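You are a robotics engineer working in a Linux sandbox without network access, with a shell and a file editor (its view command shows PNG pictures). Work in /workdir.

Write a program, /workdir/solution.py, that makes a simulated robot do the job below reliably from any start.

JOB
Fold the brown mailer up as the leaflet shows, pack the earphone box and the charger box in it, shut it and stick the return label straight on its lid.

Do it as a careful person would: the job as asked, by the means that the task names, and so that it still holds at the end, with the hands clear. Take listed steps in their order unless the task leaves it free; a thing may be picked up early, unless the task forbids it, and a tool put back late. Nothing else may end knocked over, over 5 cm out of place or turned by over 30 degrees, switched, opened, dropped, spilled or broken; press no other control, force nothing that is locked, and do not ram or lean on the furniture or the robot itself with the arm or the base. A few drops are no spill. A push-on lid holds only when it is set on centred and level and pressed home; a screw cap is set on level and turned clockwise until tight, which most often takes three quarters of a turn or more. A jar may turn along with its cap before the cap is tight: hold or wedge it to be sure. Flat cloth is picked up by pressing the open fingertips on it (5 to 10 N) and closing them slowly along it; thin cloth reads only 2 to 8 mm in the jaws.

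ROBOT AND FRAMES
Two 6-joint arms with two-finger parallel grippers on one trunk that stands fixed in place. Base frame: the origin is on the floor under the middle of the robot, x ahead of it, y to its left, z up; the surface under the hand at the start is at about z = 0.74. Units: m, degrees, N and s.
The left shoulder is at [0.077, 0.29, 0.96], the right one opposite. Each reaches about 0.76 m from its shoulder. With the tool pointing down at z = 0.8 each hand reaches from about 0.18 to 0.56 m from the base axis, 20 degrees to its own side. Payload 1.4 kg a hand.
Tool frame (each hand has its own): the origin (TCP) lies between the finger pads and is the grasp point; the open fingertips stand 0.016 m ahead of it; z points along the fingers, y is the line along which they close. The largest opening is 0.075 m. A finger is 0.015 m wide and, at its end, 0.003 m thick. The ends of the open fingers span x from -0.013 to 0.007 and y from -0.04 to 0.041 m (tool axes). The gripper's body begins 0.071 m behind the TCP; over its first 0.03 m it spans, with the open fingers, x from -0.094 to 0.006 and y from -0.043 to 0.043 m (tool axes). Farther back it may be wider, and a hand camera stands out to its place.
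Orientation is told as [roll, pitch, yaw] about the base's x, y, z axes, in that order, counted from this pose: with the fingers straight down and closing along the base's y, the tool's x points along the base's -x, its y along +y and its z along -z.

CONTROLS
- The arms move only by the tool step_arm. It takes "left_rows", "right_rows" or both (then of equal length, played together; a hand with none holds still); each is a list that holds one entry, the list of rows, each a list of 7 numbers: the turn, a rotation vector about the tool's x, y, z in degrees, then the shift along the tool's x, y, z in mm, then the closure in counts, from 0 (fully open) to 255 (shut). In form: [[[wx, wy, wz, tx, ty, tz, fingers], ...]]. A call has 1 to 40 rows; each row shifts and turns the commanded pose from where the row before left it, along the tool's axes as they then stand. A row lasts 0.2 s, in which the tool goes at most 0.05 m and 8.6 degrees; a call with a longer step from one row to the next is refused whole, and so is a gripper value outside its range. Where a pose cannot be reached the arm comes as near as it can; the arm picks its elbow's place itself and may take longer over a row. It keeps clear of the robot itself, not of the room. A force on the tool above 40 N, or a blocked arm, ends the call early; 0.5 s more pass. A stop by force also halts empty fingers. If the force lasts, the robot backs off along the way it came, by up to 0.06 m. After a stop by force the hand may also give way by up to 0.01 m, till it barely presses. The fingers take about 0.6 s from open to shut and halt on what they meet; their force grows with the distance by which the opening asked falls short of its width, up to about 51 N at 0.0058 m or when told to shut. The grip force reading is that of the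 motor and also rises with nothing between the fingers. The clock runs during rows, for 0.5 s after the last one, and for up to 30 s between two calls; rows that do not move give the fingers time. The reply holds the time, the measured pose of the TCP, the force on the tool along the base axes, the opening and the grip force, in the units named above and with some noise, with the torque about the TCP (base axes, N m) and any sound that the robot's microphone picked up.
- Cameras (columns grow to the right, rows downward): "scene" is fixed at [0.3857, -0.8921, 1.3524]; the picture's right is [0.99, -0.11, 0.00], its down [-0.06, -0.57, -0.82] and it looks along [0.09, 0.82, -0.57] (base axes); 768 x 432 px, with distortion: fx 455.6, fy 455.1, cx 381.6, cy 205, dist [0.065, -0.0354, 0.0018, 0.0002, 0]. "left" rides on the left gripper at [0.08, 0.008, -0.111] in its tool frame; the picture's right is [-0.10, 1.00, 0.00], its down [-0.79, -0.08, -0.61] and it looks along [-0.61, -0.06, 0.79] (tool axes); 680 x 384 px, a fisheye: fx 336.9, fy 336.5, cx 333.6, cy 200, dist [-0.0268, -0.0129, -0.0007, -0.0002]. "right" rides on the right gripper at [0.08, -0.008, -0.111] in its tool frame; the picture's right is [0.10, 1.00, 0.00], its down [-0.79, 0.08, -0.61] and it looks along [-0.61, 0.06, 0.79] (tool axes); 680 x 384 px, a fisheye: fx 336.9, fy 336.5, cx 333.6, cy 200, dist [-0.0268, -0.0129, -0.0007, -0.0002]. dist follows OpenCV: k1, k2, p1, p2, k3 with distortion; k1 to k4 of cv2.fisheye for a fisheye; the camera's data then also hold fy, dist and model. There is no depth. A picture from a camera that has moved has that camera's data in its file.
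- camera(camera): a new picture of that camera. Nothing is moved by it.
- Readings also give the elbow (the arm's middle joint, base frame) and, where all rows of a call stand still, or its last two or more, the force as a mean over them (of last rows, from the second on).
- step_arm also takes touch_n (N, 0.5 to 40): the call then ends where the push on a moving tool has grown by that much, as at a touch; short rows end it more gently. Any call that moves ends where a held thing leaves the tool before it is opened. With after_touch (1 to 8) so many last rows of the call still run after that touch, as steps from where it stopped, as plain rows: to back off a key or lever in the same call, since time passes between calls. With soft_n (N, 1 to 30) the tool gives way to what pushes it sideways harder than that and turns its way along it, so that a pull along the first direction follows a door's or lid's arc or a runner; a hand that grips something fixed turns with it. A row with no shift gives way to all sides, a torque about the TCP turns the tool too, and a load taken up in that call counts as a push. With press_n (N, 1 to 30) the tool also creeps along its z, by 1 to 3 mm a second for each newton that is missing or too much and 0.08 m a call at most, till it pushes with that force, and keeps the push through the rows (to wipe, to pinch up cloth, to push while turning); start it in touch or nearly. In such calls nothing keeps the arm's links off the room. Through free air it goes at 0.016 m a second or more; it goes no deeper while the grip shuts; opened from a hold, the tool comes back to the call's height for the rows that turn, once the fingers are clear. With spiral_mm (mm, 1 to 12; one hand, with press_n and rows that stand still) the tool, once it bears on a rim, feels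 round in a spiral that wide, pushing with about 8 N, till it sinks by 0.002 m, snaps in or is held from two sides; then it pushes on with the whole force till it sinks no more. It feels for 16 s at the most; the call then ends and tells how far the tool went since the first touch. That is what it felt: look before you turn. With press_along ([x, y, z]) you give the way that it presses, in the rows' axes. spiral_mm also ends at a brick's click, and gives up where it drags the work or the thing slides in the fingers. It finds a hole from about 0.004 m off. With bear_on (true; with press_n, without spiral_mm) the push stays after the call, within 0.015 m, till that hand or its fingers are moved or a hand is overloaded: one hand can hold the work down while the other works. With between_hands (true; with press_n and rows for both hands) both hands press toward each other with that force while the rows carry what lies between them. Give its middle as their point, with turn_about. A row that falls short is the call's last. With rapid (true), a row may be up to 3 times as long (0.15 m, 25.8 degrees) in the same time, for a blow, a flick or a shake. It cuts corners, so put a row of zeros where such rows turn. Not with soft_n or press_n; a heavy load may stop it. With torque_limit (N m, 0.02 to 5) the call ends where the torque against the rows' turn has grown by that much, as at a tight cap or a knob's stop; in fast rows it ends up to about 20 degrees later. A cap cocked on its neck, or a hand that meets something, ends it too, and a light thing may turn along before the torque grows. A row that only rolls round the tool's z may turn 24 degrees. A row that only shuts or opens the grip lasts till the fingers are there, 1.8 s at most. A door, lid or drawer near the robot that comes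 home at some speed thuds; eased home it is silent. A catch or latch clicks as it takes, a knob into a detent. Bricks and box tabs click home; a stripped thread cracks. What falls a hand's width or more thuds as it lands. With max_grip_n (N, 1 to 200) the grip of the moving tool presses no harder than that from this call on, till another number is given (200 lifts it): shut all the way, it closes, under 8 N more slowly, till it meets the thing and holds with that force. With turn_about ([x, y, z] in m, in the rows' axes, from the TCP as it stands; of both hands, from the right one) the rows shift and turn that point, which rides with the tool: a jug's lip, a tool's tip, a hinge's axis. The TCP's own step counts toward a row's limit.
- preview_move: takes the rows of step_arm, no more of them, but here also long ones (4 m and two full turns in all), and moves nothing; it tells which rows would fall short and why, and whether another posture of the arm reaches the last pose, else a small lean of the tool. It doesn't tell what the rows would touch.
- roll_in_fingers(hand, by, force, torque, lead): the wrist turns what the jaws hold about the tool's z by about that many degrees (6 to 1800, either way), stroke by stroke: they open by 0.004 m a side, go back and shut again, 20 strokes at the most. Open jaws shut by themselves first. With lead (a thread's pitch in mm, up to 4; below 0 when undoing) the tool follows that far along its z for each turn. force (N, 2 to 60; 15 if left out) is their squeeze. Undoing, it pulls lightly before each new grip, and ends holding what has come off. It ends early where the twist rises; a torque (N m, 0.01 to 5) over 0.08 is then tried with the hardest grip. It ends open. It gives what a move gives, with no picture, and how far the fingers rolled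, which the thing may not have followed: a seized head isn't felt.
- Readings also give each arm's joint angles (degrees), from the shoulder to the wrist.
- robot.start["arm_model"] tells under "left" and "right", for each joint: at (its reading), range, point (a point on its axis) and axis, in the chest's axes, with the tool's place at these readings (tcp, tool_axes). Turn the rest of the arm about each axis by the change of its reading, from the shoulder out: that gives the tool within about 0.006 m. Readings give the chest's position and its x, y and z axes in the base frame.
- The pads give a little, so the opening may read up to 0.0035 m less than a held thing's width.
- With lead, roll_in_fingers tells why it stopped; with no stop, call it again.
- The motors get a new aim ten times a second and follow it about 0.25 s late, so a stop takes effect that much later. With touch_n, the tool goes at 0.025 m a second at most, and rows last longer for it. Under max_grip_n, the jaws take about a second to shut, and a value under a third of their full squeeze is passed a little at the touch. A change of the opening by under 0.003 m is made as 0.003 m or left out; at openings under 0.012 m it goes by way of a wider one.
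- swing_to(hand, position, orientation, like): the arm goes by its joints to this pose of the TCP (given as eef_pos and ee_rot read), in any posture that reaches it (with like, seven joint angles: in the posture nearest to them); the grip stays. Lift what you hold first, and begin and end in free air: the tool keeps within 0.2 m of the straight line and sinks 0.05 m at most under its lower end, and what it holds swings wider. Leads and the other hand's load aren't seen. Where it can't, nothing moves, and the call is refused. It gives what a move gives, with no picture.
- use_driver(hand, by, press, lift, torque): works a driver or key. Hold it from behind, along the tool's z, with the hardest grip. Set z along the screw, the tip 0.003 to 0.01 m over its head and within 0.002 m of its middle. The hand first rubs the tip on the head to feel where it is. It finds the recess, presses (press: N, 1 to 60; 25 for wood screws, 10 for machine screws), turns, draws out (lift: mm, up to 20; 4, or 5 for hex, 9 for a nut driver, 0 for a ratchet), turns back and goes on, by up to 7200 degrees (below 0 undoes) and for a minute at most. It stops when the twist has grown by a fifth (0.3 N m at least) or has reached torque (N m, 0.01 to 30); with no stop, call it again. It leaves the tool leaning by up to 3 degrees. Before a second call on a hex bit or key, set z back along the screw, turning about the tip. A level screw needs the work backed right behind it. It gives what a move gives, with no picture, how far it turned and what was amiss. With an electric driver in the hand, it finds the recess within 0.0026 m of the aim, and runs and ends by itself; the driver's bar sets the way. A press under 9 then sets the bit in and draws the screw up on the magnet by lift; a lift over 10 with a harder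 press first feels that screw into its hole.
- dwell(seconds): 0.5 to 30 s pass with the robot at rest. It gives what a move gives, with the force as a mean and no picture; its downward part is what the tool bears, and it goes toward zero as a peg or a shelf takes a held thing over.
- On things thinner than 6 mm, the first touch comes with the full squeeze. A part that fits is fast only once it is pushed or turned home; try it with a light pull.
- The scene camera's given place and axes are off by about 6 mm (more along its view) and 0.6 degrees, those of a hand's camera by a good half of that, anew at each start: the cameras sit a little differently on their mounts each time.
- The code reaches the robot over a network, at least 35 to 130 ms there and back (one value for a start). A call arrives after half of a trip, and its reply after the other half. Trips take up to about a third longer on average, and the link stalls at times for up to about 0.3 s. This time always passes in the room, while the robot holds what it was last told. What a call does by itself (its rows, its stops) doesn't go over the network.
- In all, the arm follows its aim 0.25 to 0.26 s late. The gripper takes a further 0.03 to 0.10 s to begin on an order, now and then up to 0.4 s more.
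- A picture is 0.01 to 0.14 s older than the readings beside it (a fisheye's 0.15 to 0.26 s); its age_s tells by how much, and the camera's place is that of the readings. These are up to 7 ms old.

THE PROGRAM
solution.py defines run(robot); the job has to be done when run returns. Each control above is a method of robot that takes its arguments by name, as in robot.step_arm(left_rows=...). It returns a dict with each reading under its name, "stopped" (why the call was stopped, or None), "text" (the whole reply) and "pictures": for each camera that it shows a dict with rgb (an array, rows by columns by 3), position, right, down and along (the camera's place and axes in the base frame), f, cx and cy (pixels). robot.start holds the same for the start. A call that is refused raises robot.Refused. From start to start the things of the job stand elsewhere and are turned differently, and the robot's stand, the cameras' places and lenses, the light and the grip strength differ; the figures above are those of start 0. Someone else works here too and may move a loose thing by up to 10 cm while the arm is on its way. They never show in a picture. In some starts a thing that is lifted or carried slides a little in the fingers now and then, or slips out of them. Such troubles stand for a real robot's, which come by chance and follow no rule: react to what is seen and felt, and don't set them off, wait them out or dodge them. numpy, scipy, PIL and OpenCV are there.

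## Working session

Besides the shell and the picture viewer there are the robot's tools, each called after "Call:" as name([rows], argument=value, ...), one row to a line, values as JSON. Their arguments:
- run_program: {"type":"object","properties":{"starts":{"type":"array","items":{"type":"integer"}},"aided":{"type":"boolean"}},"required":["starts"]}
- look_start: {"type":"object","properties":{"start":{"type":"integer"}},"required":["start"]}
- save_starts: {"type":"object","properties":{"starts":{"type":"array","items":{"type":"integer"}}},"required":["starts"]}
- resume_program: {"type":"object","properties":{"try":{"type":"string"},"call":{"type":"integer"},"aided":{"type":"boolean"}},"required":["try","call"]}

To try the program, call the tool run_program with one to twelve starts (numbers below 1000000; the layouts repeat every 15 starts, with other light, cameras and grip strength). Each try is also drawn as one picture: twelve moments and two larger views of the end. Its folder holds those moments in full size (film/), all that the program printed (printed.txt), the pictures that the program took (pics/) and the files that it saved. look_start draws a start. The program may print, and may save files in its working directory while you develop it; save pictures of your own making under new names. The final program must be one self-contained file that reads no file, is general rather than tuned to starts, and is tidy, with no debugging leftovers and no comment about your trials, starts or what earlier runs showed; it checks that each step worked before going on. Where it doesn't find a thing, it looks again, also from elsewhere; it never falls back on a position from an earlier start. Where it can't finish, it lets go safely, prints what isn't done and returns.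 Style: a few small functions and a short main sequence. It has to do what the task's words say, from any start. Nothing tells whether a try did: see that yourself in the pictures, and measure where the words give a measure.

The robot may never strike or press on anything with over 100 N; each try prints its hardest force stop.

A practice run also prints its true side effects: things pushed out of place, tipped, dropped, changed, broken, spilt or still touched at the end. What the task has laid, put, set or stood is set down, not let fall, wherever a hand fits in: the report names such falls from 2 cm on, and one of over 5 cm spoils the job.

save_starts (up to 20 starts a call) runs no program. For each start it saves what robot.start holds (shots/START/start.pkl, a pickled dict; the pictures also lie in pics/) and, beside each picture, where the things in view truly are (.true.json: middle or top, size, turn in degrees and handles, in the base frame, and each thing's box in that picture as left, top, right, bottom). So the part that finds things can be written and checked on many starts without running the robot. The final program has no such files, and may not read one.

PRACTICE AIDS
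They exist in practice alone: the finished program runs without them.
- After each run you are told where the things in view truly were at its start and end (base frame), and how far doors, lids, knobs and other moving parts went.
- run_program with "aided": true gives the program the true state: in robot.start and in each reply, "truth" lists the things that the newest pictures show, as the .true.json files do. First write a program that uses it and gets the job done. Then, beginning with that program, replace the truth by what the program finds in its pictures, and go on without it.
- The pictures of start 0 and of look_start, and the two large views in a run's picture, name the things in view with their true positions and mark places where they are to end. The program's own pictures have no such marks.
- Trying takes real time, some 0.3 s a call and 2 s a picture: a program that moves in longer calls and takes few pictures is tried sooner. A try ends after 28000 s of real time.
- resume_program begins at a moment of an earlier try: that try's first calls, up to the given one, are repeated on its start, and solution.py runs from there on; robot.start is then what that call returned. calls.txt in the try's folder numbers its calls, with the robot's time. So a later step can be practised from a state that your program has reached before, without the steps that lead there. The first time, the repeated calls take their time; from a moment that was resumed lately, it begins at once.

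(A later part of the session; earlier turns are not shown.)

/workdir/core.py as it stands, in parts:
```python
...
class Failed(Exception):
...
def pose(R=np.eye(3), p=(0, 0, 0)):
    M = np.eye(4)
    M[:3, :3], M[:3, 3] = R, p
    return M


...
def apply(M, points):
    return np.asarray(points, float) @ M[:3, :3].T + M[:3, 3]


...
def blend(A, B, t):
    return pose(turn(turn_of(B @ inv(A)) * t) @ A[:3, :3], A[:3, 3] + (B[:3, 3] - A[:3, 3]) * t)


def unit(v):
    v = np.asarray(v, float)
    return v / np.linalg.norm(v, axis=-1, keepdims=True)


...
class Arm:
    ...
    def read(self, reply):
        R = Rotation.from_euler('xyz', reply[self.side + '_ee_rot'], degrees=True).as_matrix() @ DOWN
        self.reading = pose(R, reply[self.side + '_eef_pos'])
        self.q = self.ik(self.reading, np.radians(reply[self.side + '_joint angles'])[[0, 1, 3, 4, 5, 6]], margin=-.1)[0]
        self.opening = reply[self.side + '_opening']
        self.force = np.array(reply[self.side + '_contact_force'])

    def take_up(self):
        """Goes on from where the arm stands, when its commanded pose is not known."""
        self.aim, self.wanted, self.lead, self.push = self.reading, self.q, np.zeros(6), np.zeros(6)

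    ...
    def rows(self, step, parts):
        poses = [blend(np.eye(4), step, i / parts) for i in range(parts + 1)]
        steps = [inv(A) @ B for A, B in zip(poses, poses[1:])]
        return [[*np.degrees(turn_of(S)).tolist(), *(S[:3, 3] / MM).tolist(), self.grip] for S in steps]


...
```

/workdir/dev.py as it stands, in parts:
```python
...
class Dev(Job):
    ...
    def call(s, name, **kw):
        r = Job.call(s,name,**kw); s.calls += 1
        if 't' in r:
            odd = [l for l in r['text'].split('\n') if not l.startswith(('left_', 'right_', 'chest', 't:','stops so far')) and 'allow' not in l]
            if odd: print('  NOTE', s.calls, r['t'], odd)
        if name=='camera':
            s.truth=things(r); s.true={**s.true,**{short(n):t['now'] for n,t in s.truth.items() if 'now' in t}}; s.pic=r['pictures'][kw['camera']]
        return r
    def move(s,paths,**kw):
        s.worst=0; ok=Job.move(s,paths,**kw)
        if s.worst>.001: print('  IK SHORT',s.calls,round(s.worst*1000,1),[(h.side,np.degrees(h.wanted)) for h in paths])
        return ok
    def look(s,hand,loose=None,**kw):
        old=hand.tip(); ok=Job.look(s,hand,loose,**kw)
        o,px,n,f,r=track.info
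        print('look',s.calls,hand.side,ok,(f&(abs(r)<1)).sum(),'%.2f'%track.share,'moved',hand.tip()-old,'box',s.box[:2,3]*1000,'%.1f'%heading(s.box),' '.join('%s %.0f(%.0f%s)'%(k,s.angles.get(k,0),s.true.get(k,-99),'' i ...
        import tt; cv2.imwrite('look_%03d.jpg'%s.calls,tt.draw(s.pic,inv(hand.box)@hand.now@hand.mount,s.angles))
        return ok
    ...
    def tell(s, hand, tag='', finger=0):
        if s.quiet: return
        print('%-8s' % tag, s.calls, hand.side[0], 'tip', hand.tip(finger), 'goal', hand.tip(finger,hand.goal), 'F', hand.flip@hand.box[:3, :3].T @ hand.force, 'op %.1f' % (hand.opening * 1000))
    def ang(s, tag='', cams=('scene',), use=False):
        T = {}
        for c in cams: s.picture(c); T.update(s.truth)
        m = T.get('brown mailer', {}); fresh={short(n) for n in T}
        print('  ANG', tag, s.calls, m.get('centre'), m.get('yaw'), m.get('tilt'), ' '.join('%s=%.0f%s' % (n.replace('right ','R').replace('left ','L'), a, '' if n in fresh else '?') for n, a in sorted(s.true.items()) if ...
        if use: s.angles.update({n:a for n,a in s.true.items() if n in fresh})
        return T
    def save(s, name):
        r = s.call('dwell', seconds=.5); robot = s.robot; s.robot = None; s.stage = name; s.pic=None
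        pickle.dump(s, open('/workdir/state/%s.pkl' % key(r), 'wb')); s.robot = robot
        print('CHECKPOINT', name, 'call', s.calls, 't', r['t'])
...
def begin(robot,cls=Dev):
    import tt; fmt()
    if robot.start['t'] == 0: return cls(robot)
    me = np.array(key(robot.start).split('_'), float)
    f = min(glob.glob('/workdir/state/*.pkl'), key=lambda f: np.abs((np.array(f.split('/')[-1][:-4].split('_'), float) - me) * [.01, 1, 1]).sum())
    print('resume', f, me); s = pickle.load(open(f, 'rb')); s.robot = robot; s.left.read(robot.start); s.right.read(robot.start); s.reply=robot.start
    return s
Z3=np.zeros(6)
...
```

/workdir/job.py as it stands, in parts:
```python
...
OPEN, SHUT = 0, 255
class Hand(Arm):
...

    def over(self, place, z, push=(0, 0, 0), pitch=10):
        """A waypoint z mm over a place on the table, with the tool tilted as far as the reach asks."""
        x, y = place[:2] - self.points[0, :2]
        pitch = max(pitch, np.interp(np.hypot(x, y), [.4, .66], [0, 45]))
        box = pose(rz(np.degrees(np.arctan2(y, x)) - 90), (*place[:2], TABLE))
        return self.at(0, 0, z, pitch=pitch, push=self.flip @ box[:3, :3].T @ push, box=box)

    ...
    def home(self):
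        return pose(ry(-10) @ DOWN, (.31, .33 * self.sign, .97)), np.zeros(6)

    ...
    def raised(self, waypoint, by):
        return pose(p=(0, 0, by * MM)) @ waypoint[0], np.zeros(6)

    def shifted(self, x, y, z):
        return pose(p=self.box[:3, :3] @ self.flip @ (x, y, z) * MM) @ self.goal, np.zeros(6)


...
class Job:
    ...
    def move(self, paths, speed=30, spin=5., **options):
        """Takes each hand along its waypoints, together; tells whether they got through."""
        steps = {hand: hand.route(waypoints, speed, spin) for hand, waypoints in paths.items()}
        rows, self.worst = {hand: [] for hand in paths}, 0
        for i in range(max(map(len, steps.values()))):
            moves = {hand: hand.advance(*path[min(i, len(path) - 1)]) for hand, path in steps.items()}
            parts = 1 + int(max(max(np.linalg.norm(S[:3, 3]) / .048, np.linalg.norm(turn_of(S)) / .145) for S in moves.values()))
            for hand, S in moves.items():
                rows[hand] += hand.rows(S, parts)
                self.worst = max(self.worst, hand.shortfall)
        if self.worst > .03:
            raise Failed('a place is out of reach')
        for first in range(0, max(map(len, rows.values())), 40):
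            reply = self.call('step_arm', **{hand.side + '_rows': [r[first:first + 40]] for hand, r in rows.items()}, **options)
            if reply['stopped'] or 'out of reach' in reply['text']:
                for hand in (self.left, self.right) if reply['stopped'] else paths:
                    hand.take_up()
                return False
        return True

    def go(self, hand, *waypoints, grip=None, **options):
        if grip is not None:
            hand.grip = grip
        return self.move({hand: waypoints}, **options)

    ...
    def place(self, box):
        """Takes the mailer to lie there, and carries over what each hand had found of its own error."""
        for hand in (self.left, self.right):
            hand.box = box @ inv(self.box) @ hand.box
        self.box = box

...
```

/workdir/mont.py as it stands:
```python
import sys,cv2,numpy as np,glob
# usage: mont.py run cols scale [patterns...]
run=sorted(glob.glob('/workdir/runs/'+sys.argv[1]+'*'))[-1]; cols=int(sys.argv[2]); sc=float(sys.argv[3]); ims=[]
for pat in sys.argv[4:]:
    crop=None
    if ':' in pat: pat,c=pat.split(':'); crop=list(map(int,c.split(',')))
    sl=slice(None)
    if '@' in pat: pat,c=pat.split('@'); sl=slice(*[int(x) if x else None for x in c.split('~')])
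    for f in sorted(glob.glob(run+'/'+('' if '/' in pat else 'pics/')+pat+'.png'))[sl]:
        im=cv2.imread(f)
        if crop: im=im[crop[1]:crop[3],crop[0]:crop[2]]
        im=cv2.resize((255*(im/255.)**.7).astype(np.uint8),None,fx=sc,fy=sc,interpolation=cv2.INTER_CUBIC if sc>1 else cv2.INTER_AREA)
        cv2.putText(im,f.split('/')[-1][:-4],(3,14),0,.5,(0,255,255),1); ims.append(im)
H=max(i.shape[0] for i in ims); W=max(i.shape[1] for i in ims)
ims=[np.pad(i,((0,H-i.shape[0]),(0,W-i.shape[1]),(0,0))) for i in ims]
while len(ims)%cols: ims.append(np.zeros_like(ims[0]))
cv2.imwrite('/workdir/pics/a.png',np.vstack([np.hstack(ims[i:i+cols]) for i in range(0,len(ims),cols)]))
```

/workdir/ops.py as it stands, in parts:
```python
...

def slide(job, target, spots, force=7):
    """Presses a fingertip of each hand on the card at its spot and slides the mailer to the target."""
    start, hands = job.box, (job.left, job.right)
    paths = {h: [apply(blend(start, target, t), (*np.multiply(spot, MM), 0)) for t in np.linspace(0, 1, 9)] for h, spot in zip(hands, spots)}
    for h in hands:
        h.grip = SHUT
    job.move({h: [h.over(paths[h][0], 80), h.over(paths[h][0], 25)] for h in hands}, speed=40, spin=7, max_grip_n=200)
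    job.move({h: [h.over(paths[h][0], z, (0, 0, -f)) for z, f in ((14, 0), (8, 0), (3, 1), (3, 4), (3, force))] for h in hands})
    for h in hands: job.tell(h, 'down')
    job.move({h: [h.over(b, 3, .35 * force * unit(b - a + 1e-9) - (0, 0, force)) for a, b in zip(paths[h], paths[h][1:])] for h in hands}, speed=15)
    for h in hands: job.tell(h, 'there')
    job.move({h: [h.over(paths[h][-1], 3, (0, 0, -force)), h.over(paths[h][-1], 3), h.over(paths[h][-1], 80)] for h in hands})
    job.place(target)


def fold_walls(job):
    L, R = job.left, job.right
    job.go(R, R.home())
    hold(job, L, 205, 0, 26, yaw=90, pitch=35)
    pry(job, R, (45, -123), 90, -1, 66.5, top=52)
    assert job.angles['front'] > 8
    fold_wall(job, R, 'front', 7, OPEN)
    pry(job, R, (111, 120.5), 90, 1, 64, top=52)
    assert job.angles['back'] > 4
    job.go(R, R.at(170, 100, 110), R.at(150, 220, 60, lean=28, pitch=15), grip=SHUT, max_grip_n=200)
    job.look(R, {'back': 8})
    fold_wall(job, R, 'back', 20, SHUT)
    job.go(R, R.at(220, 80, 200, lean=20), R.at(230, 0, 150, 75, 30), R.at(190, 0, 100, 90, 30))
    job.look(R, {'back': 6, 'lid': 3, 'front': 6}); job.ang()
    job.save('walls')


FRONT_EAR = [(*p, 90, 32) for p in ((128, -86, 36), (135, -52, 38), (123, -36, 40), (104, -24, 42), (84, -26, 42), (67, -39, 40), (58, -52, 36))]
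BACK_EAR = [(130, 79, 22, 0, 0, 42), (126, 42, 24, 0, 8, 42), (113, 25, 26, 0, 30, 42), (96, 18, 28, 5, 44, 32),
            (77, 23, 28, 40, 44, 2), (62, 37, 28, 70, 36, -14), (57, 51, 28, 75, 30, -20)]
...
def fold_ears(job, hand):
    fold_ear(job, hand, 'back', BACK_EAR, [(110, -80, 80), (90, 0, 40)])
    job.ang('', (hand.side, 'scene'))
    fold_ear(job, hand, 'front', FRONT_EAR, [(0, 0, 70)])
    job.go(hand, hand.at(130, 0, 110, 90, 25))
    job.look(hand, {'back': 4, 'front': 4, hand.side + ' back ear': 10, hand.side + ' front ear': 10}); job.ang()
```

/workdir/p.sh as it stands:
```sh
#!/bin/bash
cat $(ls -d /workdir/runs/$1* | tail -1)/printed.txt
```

View /workdir/pics/a.png

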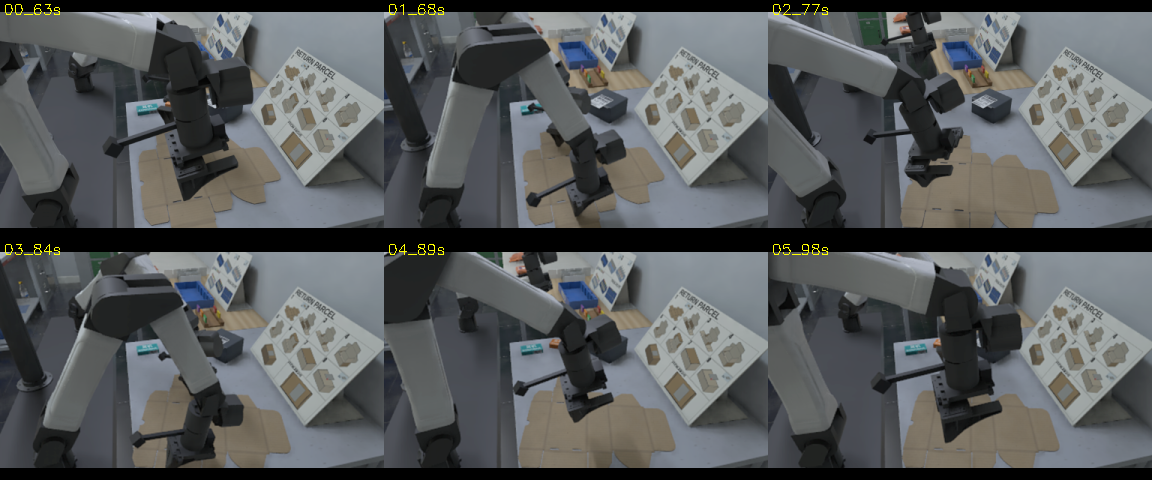

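```bash
cd /workdir
python - <<'E'
s=open('job.py').read()
s=s.replace("""            if reply['stopped'] or 'out of reach' in reply['text']:
                for hand in (self.left, self.right) if reply['stopped'] else paths:
                    hand.take_up()
                return False
        return True
""","""            if reply['stopped']:
                for hand in (self.left, self.right):
                    hand.take_up()
                raise Failed('a move was stopped')
""")
open('job.py','w').write(s)
s=open('ops.py').read()
a=s.index('def slide('); b=s.index('def fold_walls')
s=s[:a]+'''WIDE = dict(slide=(20, 5), reaches=(40, 30, 20, 12, 8, 5, 4, 4))


def slide(job, target, spots, force=7):
    """Presses a fingertip of each hand on the card at its spot and slides the mailer to the target."""
    hands = (job.left, job.right)
    spots = dict(zip(hands, np.c_[spots, (0, 0)] * MM))
    for h in hands:
        h.grip = SHUT
    job.move({h: [h.over(apply(job.box, spots[h]), z, (0, 0, -f)) for z, f in ((80, 0), (25, 0), (14, 0), (8, 0), (3, 1), (3, 4), (3, force))]
              for h in hands}, speed=40, spin=7, max_grip_n=200)
    for _ in range(3):
        start = job.box
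        if max(np.linalg.norm(apply(target, p) - apply(start, p)) for p in spots.values()) < 7 * MM:
            break
        held = {h: apply(inv(start) @ h.goal, (.0065, 0, .016)) for h in hands}
        paths = {h: [apply(blend(start, target, t), held[h]) for t in np.linspace(0, 1, 7)] for h in hands}
        job.move({h: [h.over(b, 3, .55 * force * unit(b - a + 1e-9) - (0, 0, force)) for a, b in zip(paths[h], paths[h][1:])]
                  + [h.over(paths[h][-1], 3, (0, 0, -force))] for h in hands}, speed=15)
        for h in hands: job.tell(h, 'there')
        job.place(blend(start, target, .85))
        job.look(job.right, **WIDE); job.ang()
    job.move({h: [h.shifted(0, 0, 0), h.shifted(0, 0, 80)] for h in hands})


'''+s[b:]
open('ops.py','w').write(s)
E
sed -i 's/def over(self, place, z, push=(0, 0, 0), pitch=10)/def over(self, place, z, push=(0, 0, 0), pitch=0)/; s/\[.4, .66\], \[0, 45\]/[.3, .45, .66], [0, 15, 45]/' job.py
cat > solution.py <<'E'
import sys; sys.path.insert(0,'/workdir')
from dev import *
from ops import *
def run(robot):
    s=begin(robot); R=s.right
    s.go(R,R.home()); s.go(R,(pose(DOWN,(.28,-.2,.9)),Z3)); p=lambda t:print(t,R.reading[:3,3]*1000,R.aim[:3,3]*1000)
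    p('before'); rows=lambda *x:[[[0,0,0,a,0,0,0] for a in x]]
    s.call('step_arm',right_rows=rows(20,20,20,20,-20,-20,-20,-20)); p('there and back')
    s.call('step_arm',right_rows=rows(20,20,20,20)); p('there'); s.call('step_arm',right_rows=rows(-20,-20,-20,-20)); p('back')
    s.call('swing_to',hand='right',position=[.3,-.25,.92],orientation=[0,0,0]); p('swung'); s.call('step_arm',right_rows=rows(0,0)); p('still')
    R.take_up(); R.aim=pose(DOWN,(.3,-.25,.92))
    slide(s,pose(rz(-90),(.385,-.14,TABLE)),((-140,0),(140,0)))
    s.go(R,R.home())
    s.save('cal')
    fold_walls(s); fold_ears(s,s.right); s.save('ears1')
E
```

```text
(no output)
```

Call:
resume_program(try="032_start8", call=63, aided=true)

```text
start 8: the program ran to its end; ended at 210 s after 89 calls; force stops 0; side effects: return box left inner is still touched; picture: runs/039_start8/film.png
truly, at the start (base frame, m): brown mailer middle [0.346, -0.119, 0.741], turned -91.0 degrees; earphone box middle [0.285, 0.273, 0.749], turned 2.0 degrees; brown mailer inside top [0.35, -0.119, 0.743], turned -91.0 degrees; charger box middle [0.406, 0.283, 0.75], turned -30.0 degrees; return label middle [0.547, 0.166, 0.815], turned -59.0 degrees; brown mailer left inner wall middle [0.348, 0.081, 0.741], turned to 0.0 degrees (shut 90.0, open 0.0); brown mailer front wall middle [0.256, -0.118, 0.741], turned to 0.0 degrees (shut 90.0, open 0.0); brown mailer left wall top middle [0.348, 0.045, 0.741], turned to 0.0 degrees (shut 90.0, open 0.0); brown mailer left front ear middle [0.259, -0.003, 0.741], turned to -0.0 degrees (shut 90.0, open 0.0); brown mailer left outer wall middle [0.347, 0.008, 0.741], turned to -0.0 degrees (shut 90.0, open 0.0); brown mailer right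 front ear middle [0.257, -0.233, 0.741], turned to -0.0 degrees (shut 90.0, open 0.0); label feeder middle [0.582, 0.187, 0.777], turned -59.0 degrees; brown mailer right outer wall middle [0.345, -0.246, 0.741], turned to -0.0 degrees (shut 90.0, open 0.0); brown mailer back wall middle [0.436, -0.12, 0.741], turned to -0.0 degrees (shut 90.0, open 0.0); brown mailer left back ear middle [0.436, -0.005, 0.741], turned to 0.0 degrees (shut 90.0, open 0.0); brown mailer right wall top middle [0.345, -0.283, 0.741], turned to 0.0 degrees (shut 90.0, open 0.0)
truly, at the end (base frame, m): brown mailer middle [0.381, -0.142, 0.742], turned -89.0 degrees; earphone box middle [0.285, 0.273, 0.749], turned 2.0 degrees; brown mailer inside top [0.385, -0.142, 0.743], turned -89.0 degrees; charger box middle [0.406, 0.283, 0.75], turned -30.0 degrees; return label middle [0.547, 0.166, 0.815], turned -59.0 degrees; brown mailer left inner wall middle [0.378, 0.058, 0.741], turned to 0.6 degrees (shut 90.0, open 0.0); brown mailer left wall top middle [0.378, 0.022, 0.741], turned to -0.5 degrees (shut 90.0, open 0.0); brown mailer left outer wall middle [0.379, -0.015, 0.742], turned to -0.1 degrees (shut 90.0, open 0.0); brown mailer right back ear middle [0.432, -0.234, 0.782], turned to 84.3 degrees (shut 90.0, open 0.0); brown mailer right front ear middle [0.321, -0.258, 0.773], turned to 1.5 degrees (shut 90.0, open 0.0); brown mailer left front ear middle [0.314, -0.028, 0.773], turned to -6.0 degrees (shut 90.0, open 0.0); brown mailer left back ear middle [0.454, -0.026, 0.768], turned to -7.2 degrees (shut 90.0, open 0.0); brown mailer right lid wing middle [0.497, -0.247, 0.849], turned to 1.3 degrees (shut 90.0, open 0.0); brown mailer right outer wall middle [0.382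, -0.269, 0.742], turned to 0.0 degrees (shut 90.0, open 0.0); brown mailer right wall top middle [0.383, -0.306, 0.742], turned to 0.6 degrees (shut 90.0, open 0.0); brown mailer right inner wall middle [0.384, -0.342, 0.742], turned to 0.7 degrees (shut 90.0, open 0.0)
truly, parts that move: brown mailer left inner wall turns from 90 (shut) to 0 (open) degrees: 0 at the start, 0 to 0.8 on the way, 0.6 at the end; brown mailer front wall turns from 90 (shut) to 0 (open) degrees: 0 at the start, 0 to 144.9 on the way, 80.4 at the end; brown mailer left wall top turns from 90 (shut) to 0 (open) degrees: 0 at the start, -0.6 to 0.4 on the way, -0.5 at the end; brown mailer left front ear turns from 90 (shut) to 0 (open) degrees: -0 at the start, -15.1 to -0 on the way, -6 at the end; brown mailer left outer wall turns from 90 (shut) to 0 (open) degrees: -0 at the start, -1.2 to -0 on the way, -0.1 at the end; brown mailer right front ear turns from 90 (shut) to 0 (open) degrees: -0 at the start, -15.1 to 1.6 on the way, 1.5 at the end; brown mailer right outer wall turns from 90 (shut) to 0 (open) degrees: -0 at the start, -0 to 0.4 on the way, 0 at the end; brown mailer back wall turns from 90 (shut) to 0 (open) degrees: -0 at the start, -0 to 146.5 on the way, 60.7 at the end
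 -0.2  0.1] box [ 388.1 -138.8] -88.1 
edge     112 r tip [110.  122.2  -1.1] goal [111.  124.4  -0.3] F [-0.3 -1.8  5.1] op 74.8
edge     114 r tip [109.2 120.6  -2.2] goal [111.  120.6   0.2] F [ 1.2 -5.5 21.6] op 64.3
edge     115 r tip [109.3 120.2  -2.3] goal [111.  119.9   0.2] F [-0.1 -1.9 22.8] op 62.9
edge     116 r tip [109.3  93.6  42.2] goal [110.9  98.8  48.9] F [ 0.5 -2.1 23.7] op 59.8
  ANG top 117 [0.381, -0.141, 0.742] -89.0 0 back=48 front=145? Lfront ear=-6 Rback ear=6 Rfront ear=-6
  ANG set 121 [0.381, -0.141, 0.742] -89.0 0 back=16 front=145? Lfront ear=-6 Rfront ear=-6?
  IK SHORT 122 4.6 [('right', array([-6.9, 81.3, 13.8, 70.8, 63.4,  2.1]))]
look 124 right True 63 0.58 moved [0.1 8.5 9.4] box [ 388.5 -139.4] -88.3 back 14(16)
  IK SHORT 125 6.5 [('right', array([-0.9, 89.7,  4.9, 71.3, 64.7,  7.4]))]
bite     125 r tip [ 91.9 221.9  23.3] goal [ 90.  221.   22.5] F [0.6 2.5 1.1] op 0.0
  IK SHORT 126 15.2 [('right', array([ 6.1, 40.5, 99.4, 41.3, 67.5,  6.7]))]
over     126 r tip [47.6 -2.1 37.4] goal [45.   9.8 34.2] F [ 1.5  1.4 23.1] op 0.0
held     126 l tip [212.7  -6.5  -6. ] goal [206.4   1.3   3. ] F [ 0.4 -0.4 26.5] op 74.5
  ANG  129 [0.378, -0.142, 0.741] -90.0 0 back=146 front=80 Lback ear=-20 Lfront ear=-6? Rback ear=-20 Rfront ear=-6
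  IK SHORT 130 1.7 [('right', array([-2.5, 48.6, 45.9, 86.6, 60.6, -0.7]))]
  IK SHORT 131 7.3 [('right', array([ -12.7,   24.6,  103.6,   63.2,   63.6, -104.6]))]
look 133 right True 122 0.38 moved [3.8 8.3 1.6] box [ 387.5 -138.7] -89.5 back 80(146?) lid 1(2?) front 81(80?)
  ANG  134 [0.378, -0.142, 0.742] -90.0 0 back=146? front=80? Lback ear=-10 Lfront ear=-6 Rback ear=-10 Rfront ear=-6
CHECKPOINT walls call 135 t 184.1
ear      137 r tip [53.4 63.5 35.8] goal [57. 51. 28.] F [ 1.3 -2.5  0.7] op 0.0
  ANG  139 [0.378, -0.142, 0.742] -90.0 0 back=56 front=80 Lback ear=-8 Lfront ear=-6 Rback ear=162 Rfront ear=-6?
  ANG  142 [0.378, -0.142, 0.742] -90.0 0 back=58 front=80? Lback ear=-8 Lfront ear=-6 Rback ear=84 Rfront ear=-6
ear      144 r tip [ 58.8 -75.   32.3] goal [ 58. -52.  36.] F [ 0.2  1.3 -0.4] op 0.0
  ANG  146 [0.379, -0.142, 0.742] -90.0 0 back=61 front=86 Lback ear=-7 Lfront ear=-6 Rback ear=84
look 150 right False 70 0.23 moved [1.2 0.5 0.2] box [ 387.5 -138.7] -89.5 back 80(61?) front 81(86?) right back ear 90(84) right front ear 90(2)
  ANG  151 [0.381, -0.142, 0.742] -89.0 0 back=61? front=86? Lback ear=-7 Lfront ear=-6 Rback ear=84
CHECKPOINT ears1 call 152 t 209.5
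```

```bash
cd /workdir; ./p.sh 039 | cut -c1-260
```

```text
resume /workdir/state/64.7_0.3509_-0.3375.pkl [64.7  0.4 -0.3]
before [ 271.8 -207.9  901.8] [ 270.1 -204.9  897. ]
there and back [ 263.7 -206.1  897.6] [ 270.1 -204.9  897. ]
there [ 194.9 -200.8  900.9] [ 270.1 -204.9  897. ]
back [ 264.2 -205.   897. ] [ 270.1 -204.9  897. ]
swung [ 297.9 -250.1  914.4] [ 270.1 -204.9  897. ]
still [ 298.2 -250.3  914.5] [ 270.1 -204.9  897. ]
there    72 l tip [114.9  33.6   1.6] goal [115.8  30.6   3. ] F [ 0.2 -1.6  6.5] op 0.0
there    72 r tip [164.7  34.8   1.6] goal [164.2  31.    3. ] F [ 1.1 -0.2  6.8] op 0.0
look 74 right True 139 0.49 moved [-2.1 -7.8  0.8] box [ 386.1 -138.6] -89.3 
  ANG  75 [0.377, -0.141, 0.741] -90.0 0 
CHECKPOINT cal call 78 t 84.8
look 82 left True 301 0.85 moved [-1.6 -0.9  0.4] box [ 386.3 -138.1] -89.3 
look 86 right True 143 0.60 moved [ 3.4  0.3 -2. ] box [ 386.1 -137.5] -89.4 
look 89 right True 118 0.54 moved [ 1.7 -1.  -0.7] box [ 386.  -136.6] -89.5 
edge     90 r tip [  46.4 -129.1   -0.6] goal [  45.  -126.9   -0.3] F [ 0.4 -0.8  7.1] op 74.8
edge     92 r tip [  46.2 -126.5   -1. ] goal [  45.  -123.2    0.1] F [ 0.5  1.9 23.6] op 67.0
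edge     93 r tip [  45.9 -124.1   -0.8] goal [  45.  -121.5    0.2] F [ 1.1  0.4 23.8] op 63.6
  IK SHORT 94 4.1 [('right', array([ 24.9,  59.3,  77.9,  86.6,  75.3, -69.7]))]
edge     94 r tip [  46.6 -100.7   42.9] goal [  44.9 -101.8   47.6] F [ 1.8 -2.3 22.1] op 62.9
  ANG top 95 [0.377, -0.141, 0.741] -90.0 0 front=45
  IK SHORT 96 1.4 [('right', array([ 29.1,  42.2, 102.4,  60.9,  81.2, -61.7]))]
  ANG set 99 [0.377, -0.141, 0.742] -90.0 0 front=16
bite     100 r tip [ -16.3 -118.5    6.1] goal [ -15.  -120.9    6.8] F [ 0.3 -6.7  0.4] op 75.1
over     101 r tip [-14.5  -8.4  30.6] goal [-15.   -9.8  34.2] F [ 1.2 -2.8 21.1] op 75.1
held     101 l tip [210.2  -7.6  -5.7] goal [203.6  -0.4   3. ] F [ 0.2 -1.1 26.2] op 74.1
  ANG  104 [0.382, -0.141, 0.741] -89.0 0 front=145 Lfront ear=-15 Rfront ear=-15
look 108 right True 150 0.44 moved [-5.9 -6.3  1.6] box [ 387.4 -137.9] -88.3 
look 111 right True 143 0.49 moved [ 0.4 -0.2  0.1] box [ 388.1 -138.8] -88.1 
edge     112 r tip [110.  122.2  -1.1] goal [111.  124.4  -0.3] F [-0.3 -1.8  5.1] op 74.8
edge     114 r tip [109.2 120.6  -2.2] goal [111.  120.6   0.2] F [ 1.2 -5.5 21.6] op 64.3
edge     115 r tip [109.3 120.2  -2.3] goal [111.  119.9   0.2] F [-0.1 -1.9 22.8] op 62.9
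edge     116 r tip [109.3  93.6  42.2] goal [110.9  98.8  48.9] F [ 0.5 -2.1 23.7] op 59.8
  ANG top 117 [0.381, -0.141, 0.742] -89.0 0 back=48 front=145? Lfront ear=-6 Rback ear=6 Rfront ear=-6
  ANG set 121 [0.381, -0.141, 0.742] -89.0 0 back=16 front=145? Lfront ear=-6 Rfront ear=-6?
  IK SHORT 122 4.6 [('right', array([-6.9, 81.3, 13.8, 70.8, 63.4,  2.1]))]
look 124 right True 63 0.58 moved [0.1 8.5 9.4] box [ 388.5 -139.4] -88.3 back 14(16)
  IK SHORT 125 6.5 [('right', array([-0.9, 89.7,  4.9, 71.3, 64.7,  7.4]))]
bite     125 r tip [ 91.9 221.9  23.3] goal [ 90.  221.   22.5] F [0.6 2.5 1.1] op 0.0
  IK SHORT 126 15.2 [('right', array([ 6.1, 40.5, 99.4, 41.3, 67.5,  6.7]))]
over     126 r tip [47.6 -2.1 37.4] goal [45.   9.8 34.2] F [ 1.5  1.4 23.1] op 0.0
held     126 l tip [212.7  -6.5  -6. ] goal [206.4   1.3   3. ] F [ 0.4 -0.4 26.5] op 74.5
  ANG  129 [0.378, -0.142, 0.741] -90.0 0 back=146 front=80 Lback ear=-20 Lfront ear=-6? Rback ear=-20 Rfront ear=-6
  IK SHORT 130 1.7 [('right', array([-2.5, 48.6, 45.9, 86.6, 60.6, -0.7]))]
  IK SHORT 131 7.3 [('right', array([ -12.7,   24.6,  103.6,   63.2,   63.6, -104.6]))]
look 133 right True 122 0.38 moved [3.8 8.3 1.6] box [ 387.5 -138.7] -89.5 back 80(146?) lid 1(2?) front 81(80?)
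  ANG  134 [0.378, -0.142, 0.742] -90.0 0 back=146? front=80? Lback ear=-10 Lfront ear=-6 Rback ear=-10 Rfront ear=-6
CHECKPOINT walls call 135 t 184.1
ear      137 r tip [53.4 63.5 35.8] goal [57. 51. 28.] F [ 1.3 -2.5  0.7] op 0.0
  ANG  139 [0.378, -0.142, 0.742] -90.0 0 back=56 front=80 Lback ear=-8 Lfront ear=-6 Rback ear=162 Rfront ear=-6?
  ANG  142 [0.378, -0.142, 0.742] -90.0 0 back=58 front=80? Lback ear=-8 Lfront ear=-6 Rback ear=84 Rfront ear=-6
ear      144 r tip [ 58.8 -75.   32.3] goal [ 58. -52.  36.] F [ 0.2  1.3 -0.4] op 0.0
  ANG  146 [0.379, -0.142, 0.742] -90.0 0 back=61 front=86 Lback ear=-7 Lfront ear=-6 Rback ear=84
look 150 right False 70 0.23 moved [1.2 0.5 0.2] box [ 387.5 -138.7] -89.5 back 80(61?) front 81(86?) right back ear 90(84) right front ear 90(2)
  ANG  151 [0.381, -0.142, 0.742] -89.0 0 back=61? front=86? Lback ear=-7 Lfront ear=-6 Rback ear=84
CHECKPOINT ears1 call 152 t 209.5
```

```bash
cd /workdir; ls runs/039*/pics | tail -8; ls runs/039*/film; python mont.py 039 3 .62 '*_right@-4~' '*_scene@-4~' 'film/10*'
```

```text
173_right.json
173_right.png
174_scene.json
174_scene.png
178_right.json
178_right.png
179_scene.json
179_scene.png
00_63s.png
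01_77s.png
02_86s.png
03_104s.png
04_118s.png
05_128s.png
06_147s.png
07_171s.png
08_182s.png
09_195s.png
10_204s.png
11_210s.png
```

View /workdir/pics/a.png

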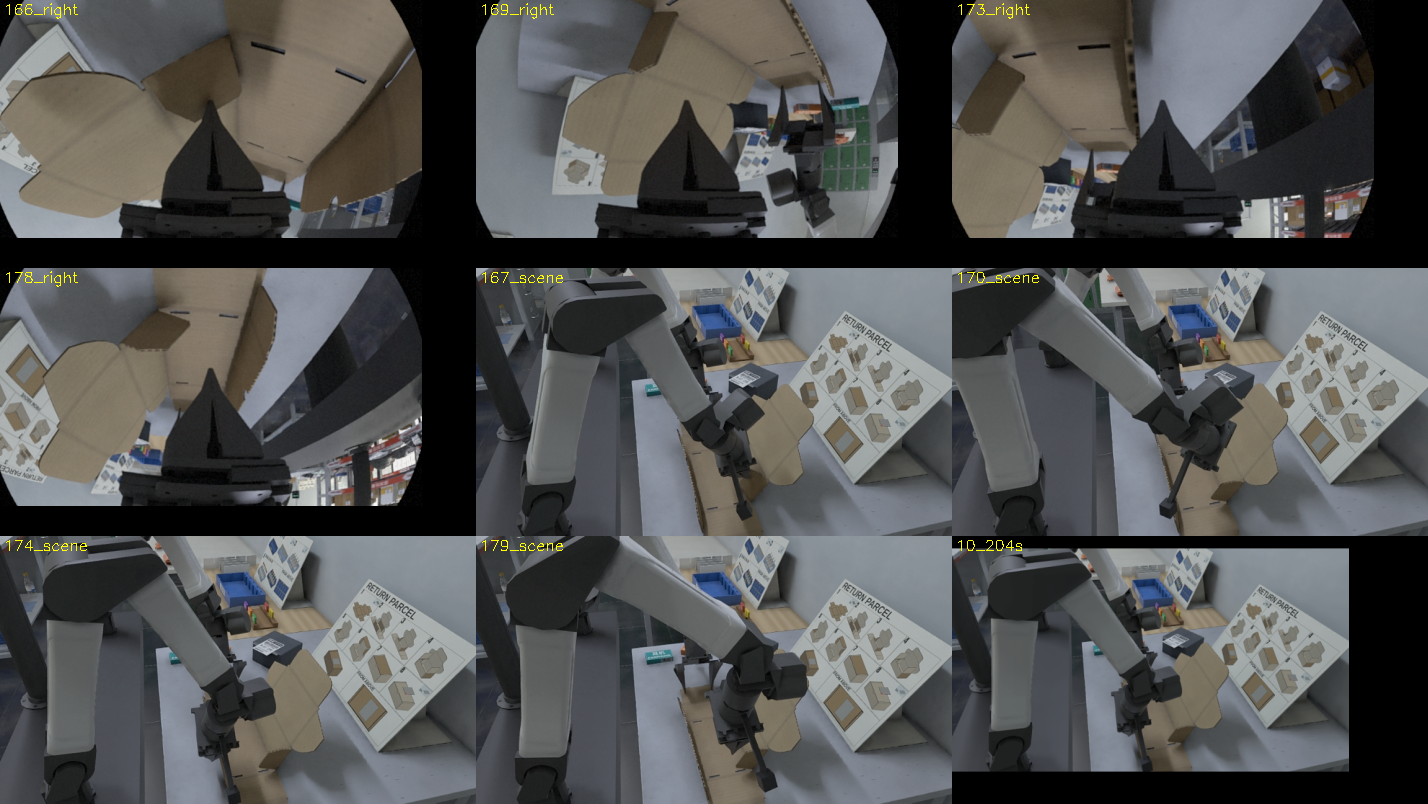

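```bash
cd /workdir; cat > solution.py <<'E'
import sys; sys.path.insert(0,'/workdir')
from dev import *
from ops import *
def steps(s,hand,end,path,entry,f):
    way = 1 if end == 'back' else -1
    def at(p, force=0):
        u = unit(np.array(p[:2]) - (90, way * 62))
        return hand.at(*p, push=(force * way * u[1], -force * way * u[0], 0))
    s.go(hand, *[hand.at(*np.add(path[0][:3], e), *path[0][3:]) for e in entry], at(path[0]), grip=SHUT, speed=35, spin=7)
    s.tell(hand); s.ang('',(hand.side,))
    for p in path[1:]:
        s.go(hand,at(p,f),speed=14,spin=6); s.tell(hand); s.ang('',(hand.side,))
    s.go(hand, at(path[-2], 1), at(path[-3]), hand.raised(at(path[-3]), 70), speed=20); s.ang('',(hand.side,))
def run(robot):
    s=begin(robot); R=s.right
    steps(s,R,'front',FRONT_EAR,[(0,0,70)],2.3)
    s.go(R,R.at(200,0,120,45,20,20))
    steps(s,R,'back',BACK_EAR,[(110,-80,80),(90,0,40)],1.2)
E
```

```text
(no output)
```

Call:
resume_program(try="039_start8", call=135, aided=true)

```text
start 8: the program ran to its end; ended at 213 s after 33 calls; force stops 0; side effects: return box left inner is still touched; picture: runs/040_start8/film.png
truly, at the start (base frame, m): brown mailer middle [0.346, -0.119, 0.741], turned -91.0 degrees; earphone box middle [0.285, 0.273, 0.749], turned 2.0 degrees; brown mailer inside top [0.35, -0.119, 0.743], turned -91.0 degrees; charger box middle [0.406, 0.283, 0.75], turned -30.0 degrees; return label middle [0.547, 0.166, 0.815], turned -59.0 degrees; brown mailer left inner wall middle [0.348, 0.081, 0.741], turned to 0.0 degrees (shut 90.0, open 0.0); brown mailer front wall middle [0.256, -0.118, 0.741], turned to 0.0 degrees (shut 90.0, open 0.0); brown mailer left wall top middle [0.348,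 0.045, 0.741], turned to 0.0 degrees (shut 90.0, open 0.0); brown mailer left front ear middle [0.259, -0.003, 0.741], turned to -0.0 degrees (shut 90.0, open 0.0); brown mailer left outer wall middle [0.347, 0.008, 0.741], turned to -0.0 degrees (shut 90.0, open 0.0); brown mailer right front ear middle [0.257, -0.233, 0.741], turned to -0.0 degrees (shut 90.0, open 0.0); label feeder middle [0.582, 0.187, 0.777], turned -59.0 degrees; brown mailer right outer wall middle [0.345, -0.246, 0.741], turned to -0.0 degrees (shut 90.0, open 0.0); brown mailer back wall middle [0.436, -0.12, 0.741], turned to -0.0 degrees (shut 90.0, open 0.0); brown mailer left back ear middle [0.436, -0.005, 0.741], turned to 0.0 degrees (shut 90.0, open 0.0); brown mailer right wall top middle [0.345, -0.283, 0.741], turned to 0.0 degrees (shut 90.0, open 0.0)
truly, at the end (base frame, m): brown mailer middle [0.38, -0.142, 0.742], turned -89.0 degrees; earphone box middle [0.285, 0.273, 0.749], turned 2.0 degrees; brown mailer inside top [0.384, -0.142, 0.743], turned -89.0 degrees; charger box middle [0.406, 0.283, 0.75], turned -30.0 degrees; return label middle [0.547, 0.166, 0.815], turned -59.0 degrees; brown mailer left inner wall middle [0.378, 0.058, 0.741], turned to 0.6 degrees (shut 90.0, open 0.0); brown mailer left wall top middle [0.378, 0.022, 0.741], turned to -0.3 degrees (shut 90.0, open 0.0); brown mailer right lid wing middle [0.464, -0.248, 0.861], turned to 1.4 degrees (shut 90.0, open 0.0); brown mailer left outer wall middle [0.379, -0.015, 0.742], turned to -0.4 degrees (shut 90.0, open 0.0); brown mailer right back ear middle [0.449, -0.256, 0.772], turned to -9.2 degrees (shut 90.0, open 0.0); brown mailer lid middle [0.464, -0.141, 0.861], turned to 1.2 degrees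 (shut 90.0, open 0.0); brown mailer right front ear middle [0.32, -0.258, 0.773], turned to 1.5 degrees (shut 90.0, open 0.0); brown mailer left front ear middle [0.314, -0.028, 0.773], turned to -6.0 degrees (shut 90.0, open 0.0); brown mailer left back ear middle [0.447, -0.026, 0.772], turned to -9.5 degrees (shut 90.0, open 0.0); brown mailer right outer wall middle [0.382, -0.269, 0.742], turned to 0.2 degrees (shut 90.0, open 0.0); brown mailer back wall middle [0.444, -0.141, 0.774], turned to 76.7 degrees (shut 90.0, open 0.0)
truly, parts that move: brown mailer left inner wall turns from 90 (shut) to 0 (open) degrees: 0 at the start, 0 to 0.8 on the way, 0.6 at the end; brown mailer front wall turns from 90 (shut) to 0 (open) degrees: 0 at the start, 0 to 144.9 on the way, 80.2 at the end; brown mailer left wall top turns from 90 (shut) to 0 (open) degrees: 0 at the start, -0.6 to 0.4 on the way, -0.3 at the end; brown mailer left front ear turns from 90 (shut) to 0 (open) degrees: -0 at the start, -15.1 to -0 on the way, -6 at the end; brown mailer left outer wall turns from 90 (shut) to 0 (open) degrees: -0 at the start, -1.2 to 0.7 on the way, -0.4 at the end; brown mailer right front ear turns from 90 (shut) to 0 (open) degrees: -0 at the start, -15.1 to 11.6 on the way, 1.5 at the end; brown mailer right outer wall turns from 90 (shut) to 0 (open) degrees: -0 at the start, -2.8 to 0.4 on the way, 0.2 at the end; brown mailer back wall turns from 90 (shut) to 0 (open) degrees: -0 at the start, -0 to 146.5 on the way, 76.7 at the end
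  140 r tip [119.9 -36.   39.9] goal [123.  -36.2  39.9] F [ 0.7 -3.7  1. ] op 0.0
  ANG  141 [0.378, -0.142, 0.743] -90.0 1 back=146? front=110 Lback ear=-10 Lfront ear=-6 Rback ear=-10 Rfront ear=12 Router=-3
         142 r tip [100.7 -34.9  40.7] goal [104.  -24.2  41.9] F [ 1.8 -3.4  1. ] op 0.0
  ANG  143 [0.379, -0.142, 0.743] -90.0 1 back=146? front=118 Lback ear=-10 Lfront ear=-6 Rback ear=-10 Rfront ear=7
         144 r tip [ 80.6 -41.2  41.4] goal [ 84.  -26.1  42. ] F [0.8 0.1 0.2] op 0.0
  ANG  145 [0.379, -0.142, 0.742] -90.0 0 back=146? front=110 Lback ear=-10 Lfront ear=-6 Rback ear=-10
         146 r tip [ 63.4 -56.6  38.6] goal [ 67.  -39.   40.1] F [ 0.5  1.9 -0.1] op 0.0
  ANG  147 [0.379, -0.142, 0.742] -90.0 0 back=79 front=98 Lback ear=-10 Lfront ear=-6 Rback ear=-10
         148 r tip [ 58.1 -73.5  33.4] goal [ 58.  -51.9  36.1] F [ 0.3  1.3 -0.2] op 0.0
  ANG  149 [0.379, -0.142, 0.742] -90.0 0 back=79 front=87 Lback ear=-10 Lfront ear=-6 Rback ear=-10
  ANG  151 [0.38, -0.142, 0.742] -89.0 0 back=79? front=80 Lback ear=-10 Lfront ear=-6 Rback ear=-10
         153 r tip [140.1  82.7  22.1] goal [130.   79.   22.1] F [ 3.2  3.6 -1. ] op 0.0
  ANG  154 [0.38, -0.142, 0.742] -89.0 0 back=79? front=80? Lback ear=-10 Lfront ear=-6 Rback ear=-17
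         155 r tip [128.5  32.2  20.3] goal [126.   42.1  24.3] F [ 0.8  2.4 -1.2] op 0.0
  ANG  156 [0.38, -0.142, 0.742] -89.0 0 back=79? front=80? Lback ear=-10 Lfront ear=-6 Rback ear=-9
         157 r tip [109.   17.3  24.2] goal [113.   25.1  26.2] F [ 0.4  1.5 -0.6] op 0.0
  ANG  158 [0.38, -0.142, 0.742] -89.0 0 back=79? front=80? Lback ear=-10 Lfront ear=-6 Rback ear=-9
         159 r tip [91.6 13.2 27.1] goal [96.  18.1 28.1] F [ 0.1  0.7 -0.4] op 0.0
  ANG  160 [0.38, -0.142, 0.742] -89.0 0 back=79? front=80 Lback ear=-10? Lfront ear=-6 Rback ear=-9
         161 r tip [73.  26.3 31.9] goal [77.  22.9 27.9] F [-0.3  0.4 -1.2] op 0.0
  ANG  162 [0.38, -0.142, 0.742] -89.0 0 back=77 front=80 Lback ear=-10? Lfront ear=-6 Rback ear=-9
         163 r tip [58.6 44.3 32.5] goal [62. 37. 28.] F [-0.4 -1.6 -0.4] op 0.0
  ANG  164 [0.38, -0.142, 0.742] -89.0 0 back=77 front=80 Lback ear=-10? Lfront ear=-6 Rback ear=-9
         165 r tip [55.8 59.5 33.1] goal [57.  50.9 27.9] F [ 0.8 -0.  -0.1] op 0.0
  ANG  166 [0.38, -0.142, 0.742] -89.0 0 back=77 front=80? Lback ear=-10 Lfront ear=-6 Rback ear=-9
  ANG  168 [0.38, -0.142, 0.742] -89.0 0 back=77 front=80? Lback ear=-10 Lfront ear=-6 Rback ear=-9
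```

```bash
cd /workdir; ./p.sh 040 | cut -c1-200 | head -20; python mont.py 040 4 .5 '*_right@-16~'
```

```text
resume /workdir/state/184.1_0.3680_-0.3348.pkl [184.1   0.4  -0.3]
         136 r tip [127.4 -86.1  35.6] goal [128.1 -85.1  36.3] F [-0.  -0.7  0.4] op 0.0
  ANG  137 [0.378, -0.142, 0.742] -90.0 0 back=146? front=80 Lback ear=-10 Lfront ear=-6 Rback ear=-10 Rfront ear=-6
         138 r tip [132.4 -43.3  37.7] goal [135.  -52.1  37.9] F [-0.  -2.6 -0.2] op 0.0
  ANG  139 [0.378, -0.142, 0.742] -90.0 0 back=146? front=99 Lback ear=-10 Lfront ear=-6 Rback ear=-10 Rfront ear=10
         140 r tip [119.9 -36.   39.9] goal [123.  -36.2  39.9] F [ 0.7 -3.7  1. ] op 0.0
  ANG  141 [0.378, -0.142, 0.743] -90.0 1 back=146? front=110 Lback ear=-10 Lfront ear=-6 Rback ear=-10 Rfront ear=12 Router=-3
         142 r tip [100.7 -34.9  40.7] goal [104.  -24.2  41.9] F [ 1.8 -3.4  1. ] op 0.0
  ANG  143 [0.379, -0.142, 0.743] -90.0 1 back=146? front=118 Lback ear=-10 Lfront ear=-6 Rback ear=-10 Rfront ear=7
         144 r tip [ 80.6 -41.2  41.4] goal [ 84.  -26.1  42. ] F [0.8 0.1 0.2] op 0.0
  ANG  145 [0.379, -0.142, 0.742] -90.0 0 back=146? front=110 Lback ear=-10 Lfront ear=-6 Rback ear=-10
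         146 r tip [ 63.4 -56.6  38.6] goal [ 67.  -39.   40.1] F [ 0.5  1.9 -0.1] op 0.0
  ANG  147 [0.379, -0.142, 0.742] -90.0 0 back=79 front=98 Lback ear=-10 Lfront ear=-6 Rback ear=-10
         148 r tip [ 58.1 -73.5  33.4] goal [ 58.  -51.9  36.1] F [ 0.3  1.3 -0.2] op 0.0
  ANG  149 [0.379, -0.142, 0.742] -90.0 0 back=79 front=87 Lback ear=-10 Lfront ear=-6 Rback ear=-10
  ANG  151 [0.38, -0.142, 0.742] -89.0 0 back=79? front=80 Lback ear=-10 Lfront ear=-6 Rback ear=-10
         153 r tip [140.1  82.7  22.1] goal [130.   79.   22.1] F [ 3.2  3.6 -1. ] op 0.0
  ANG  154 [0.38, -0.142, 0.742] -89.0 0 back=79? front=80? Lback ear=-10 Lfront ear=-6 Rback ear=-17
         155 r tip [128.5  32.2  20.3] goal [126.   42.1  24.3] F [ 0.8  2.4 -1.2] op 0.0
  ANG  156 [0.38, -0.142, 0.742] -89.0 0 back=79? front=80? Lback ear=-10 Lfront ear=-6 Rback ear=-9
```

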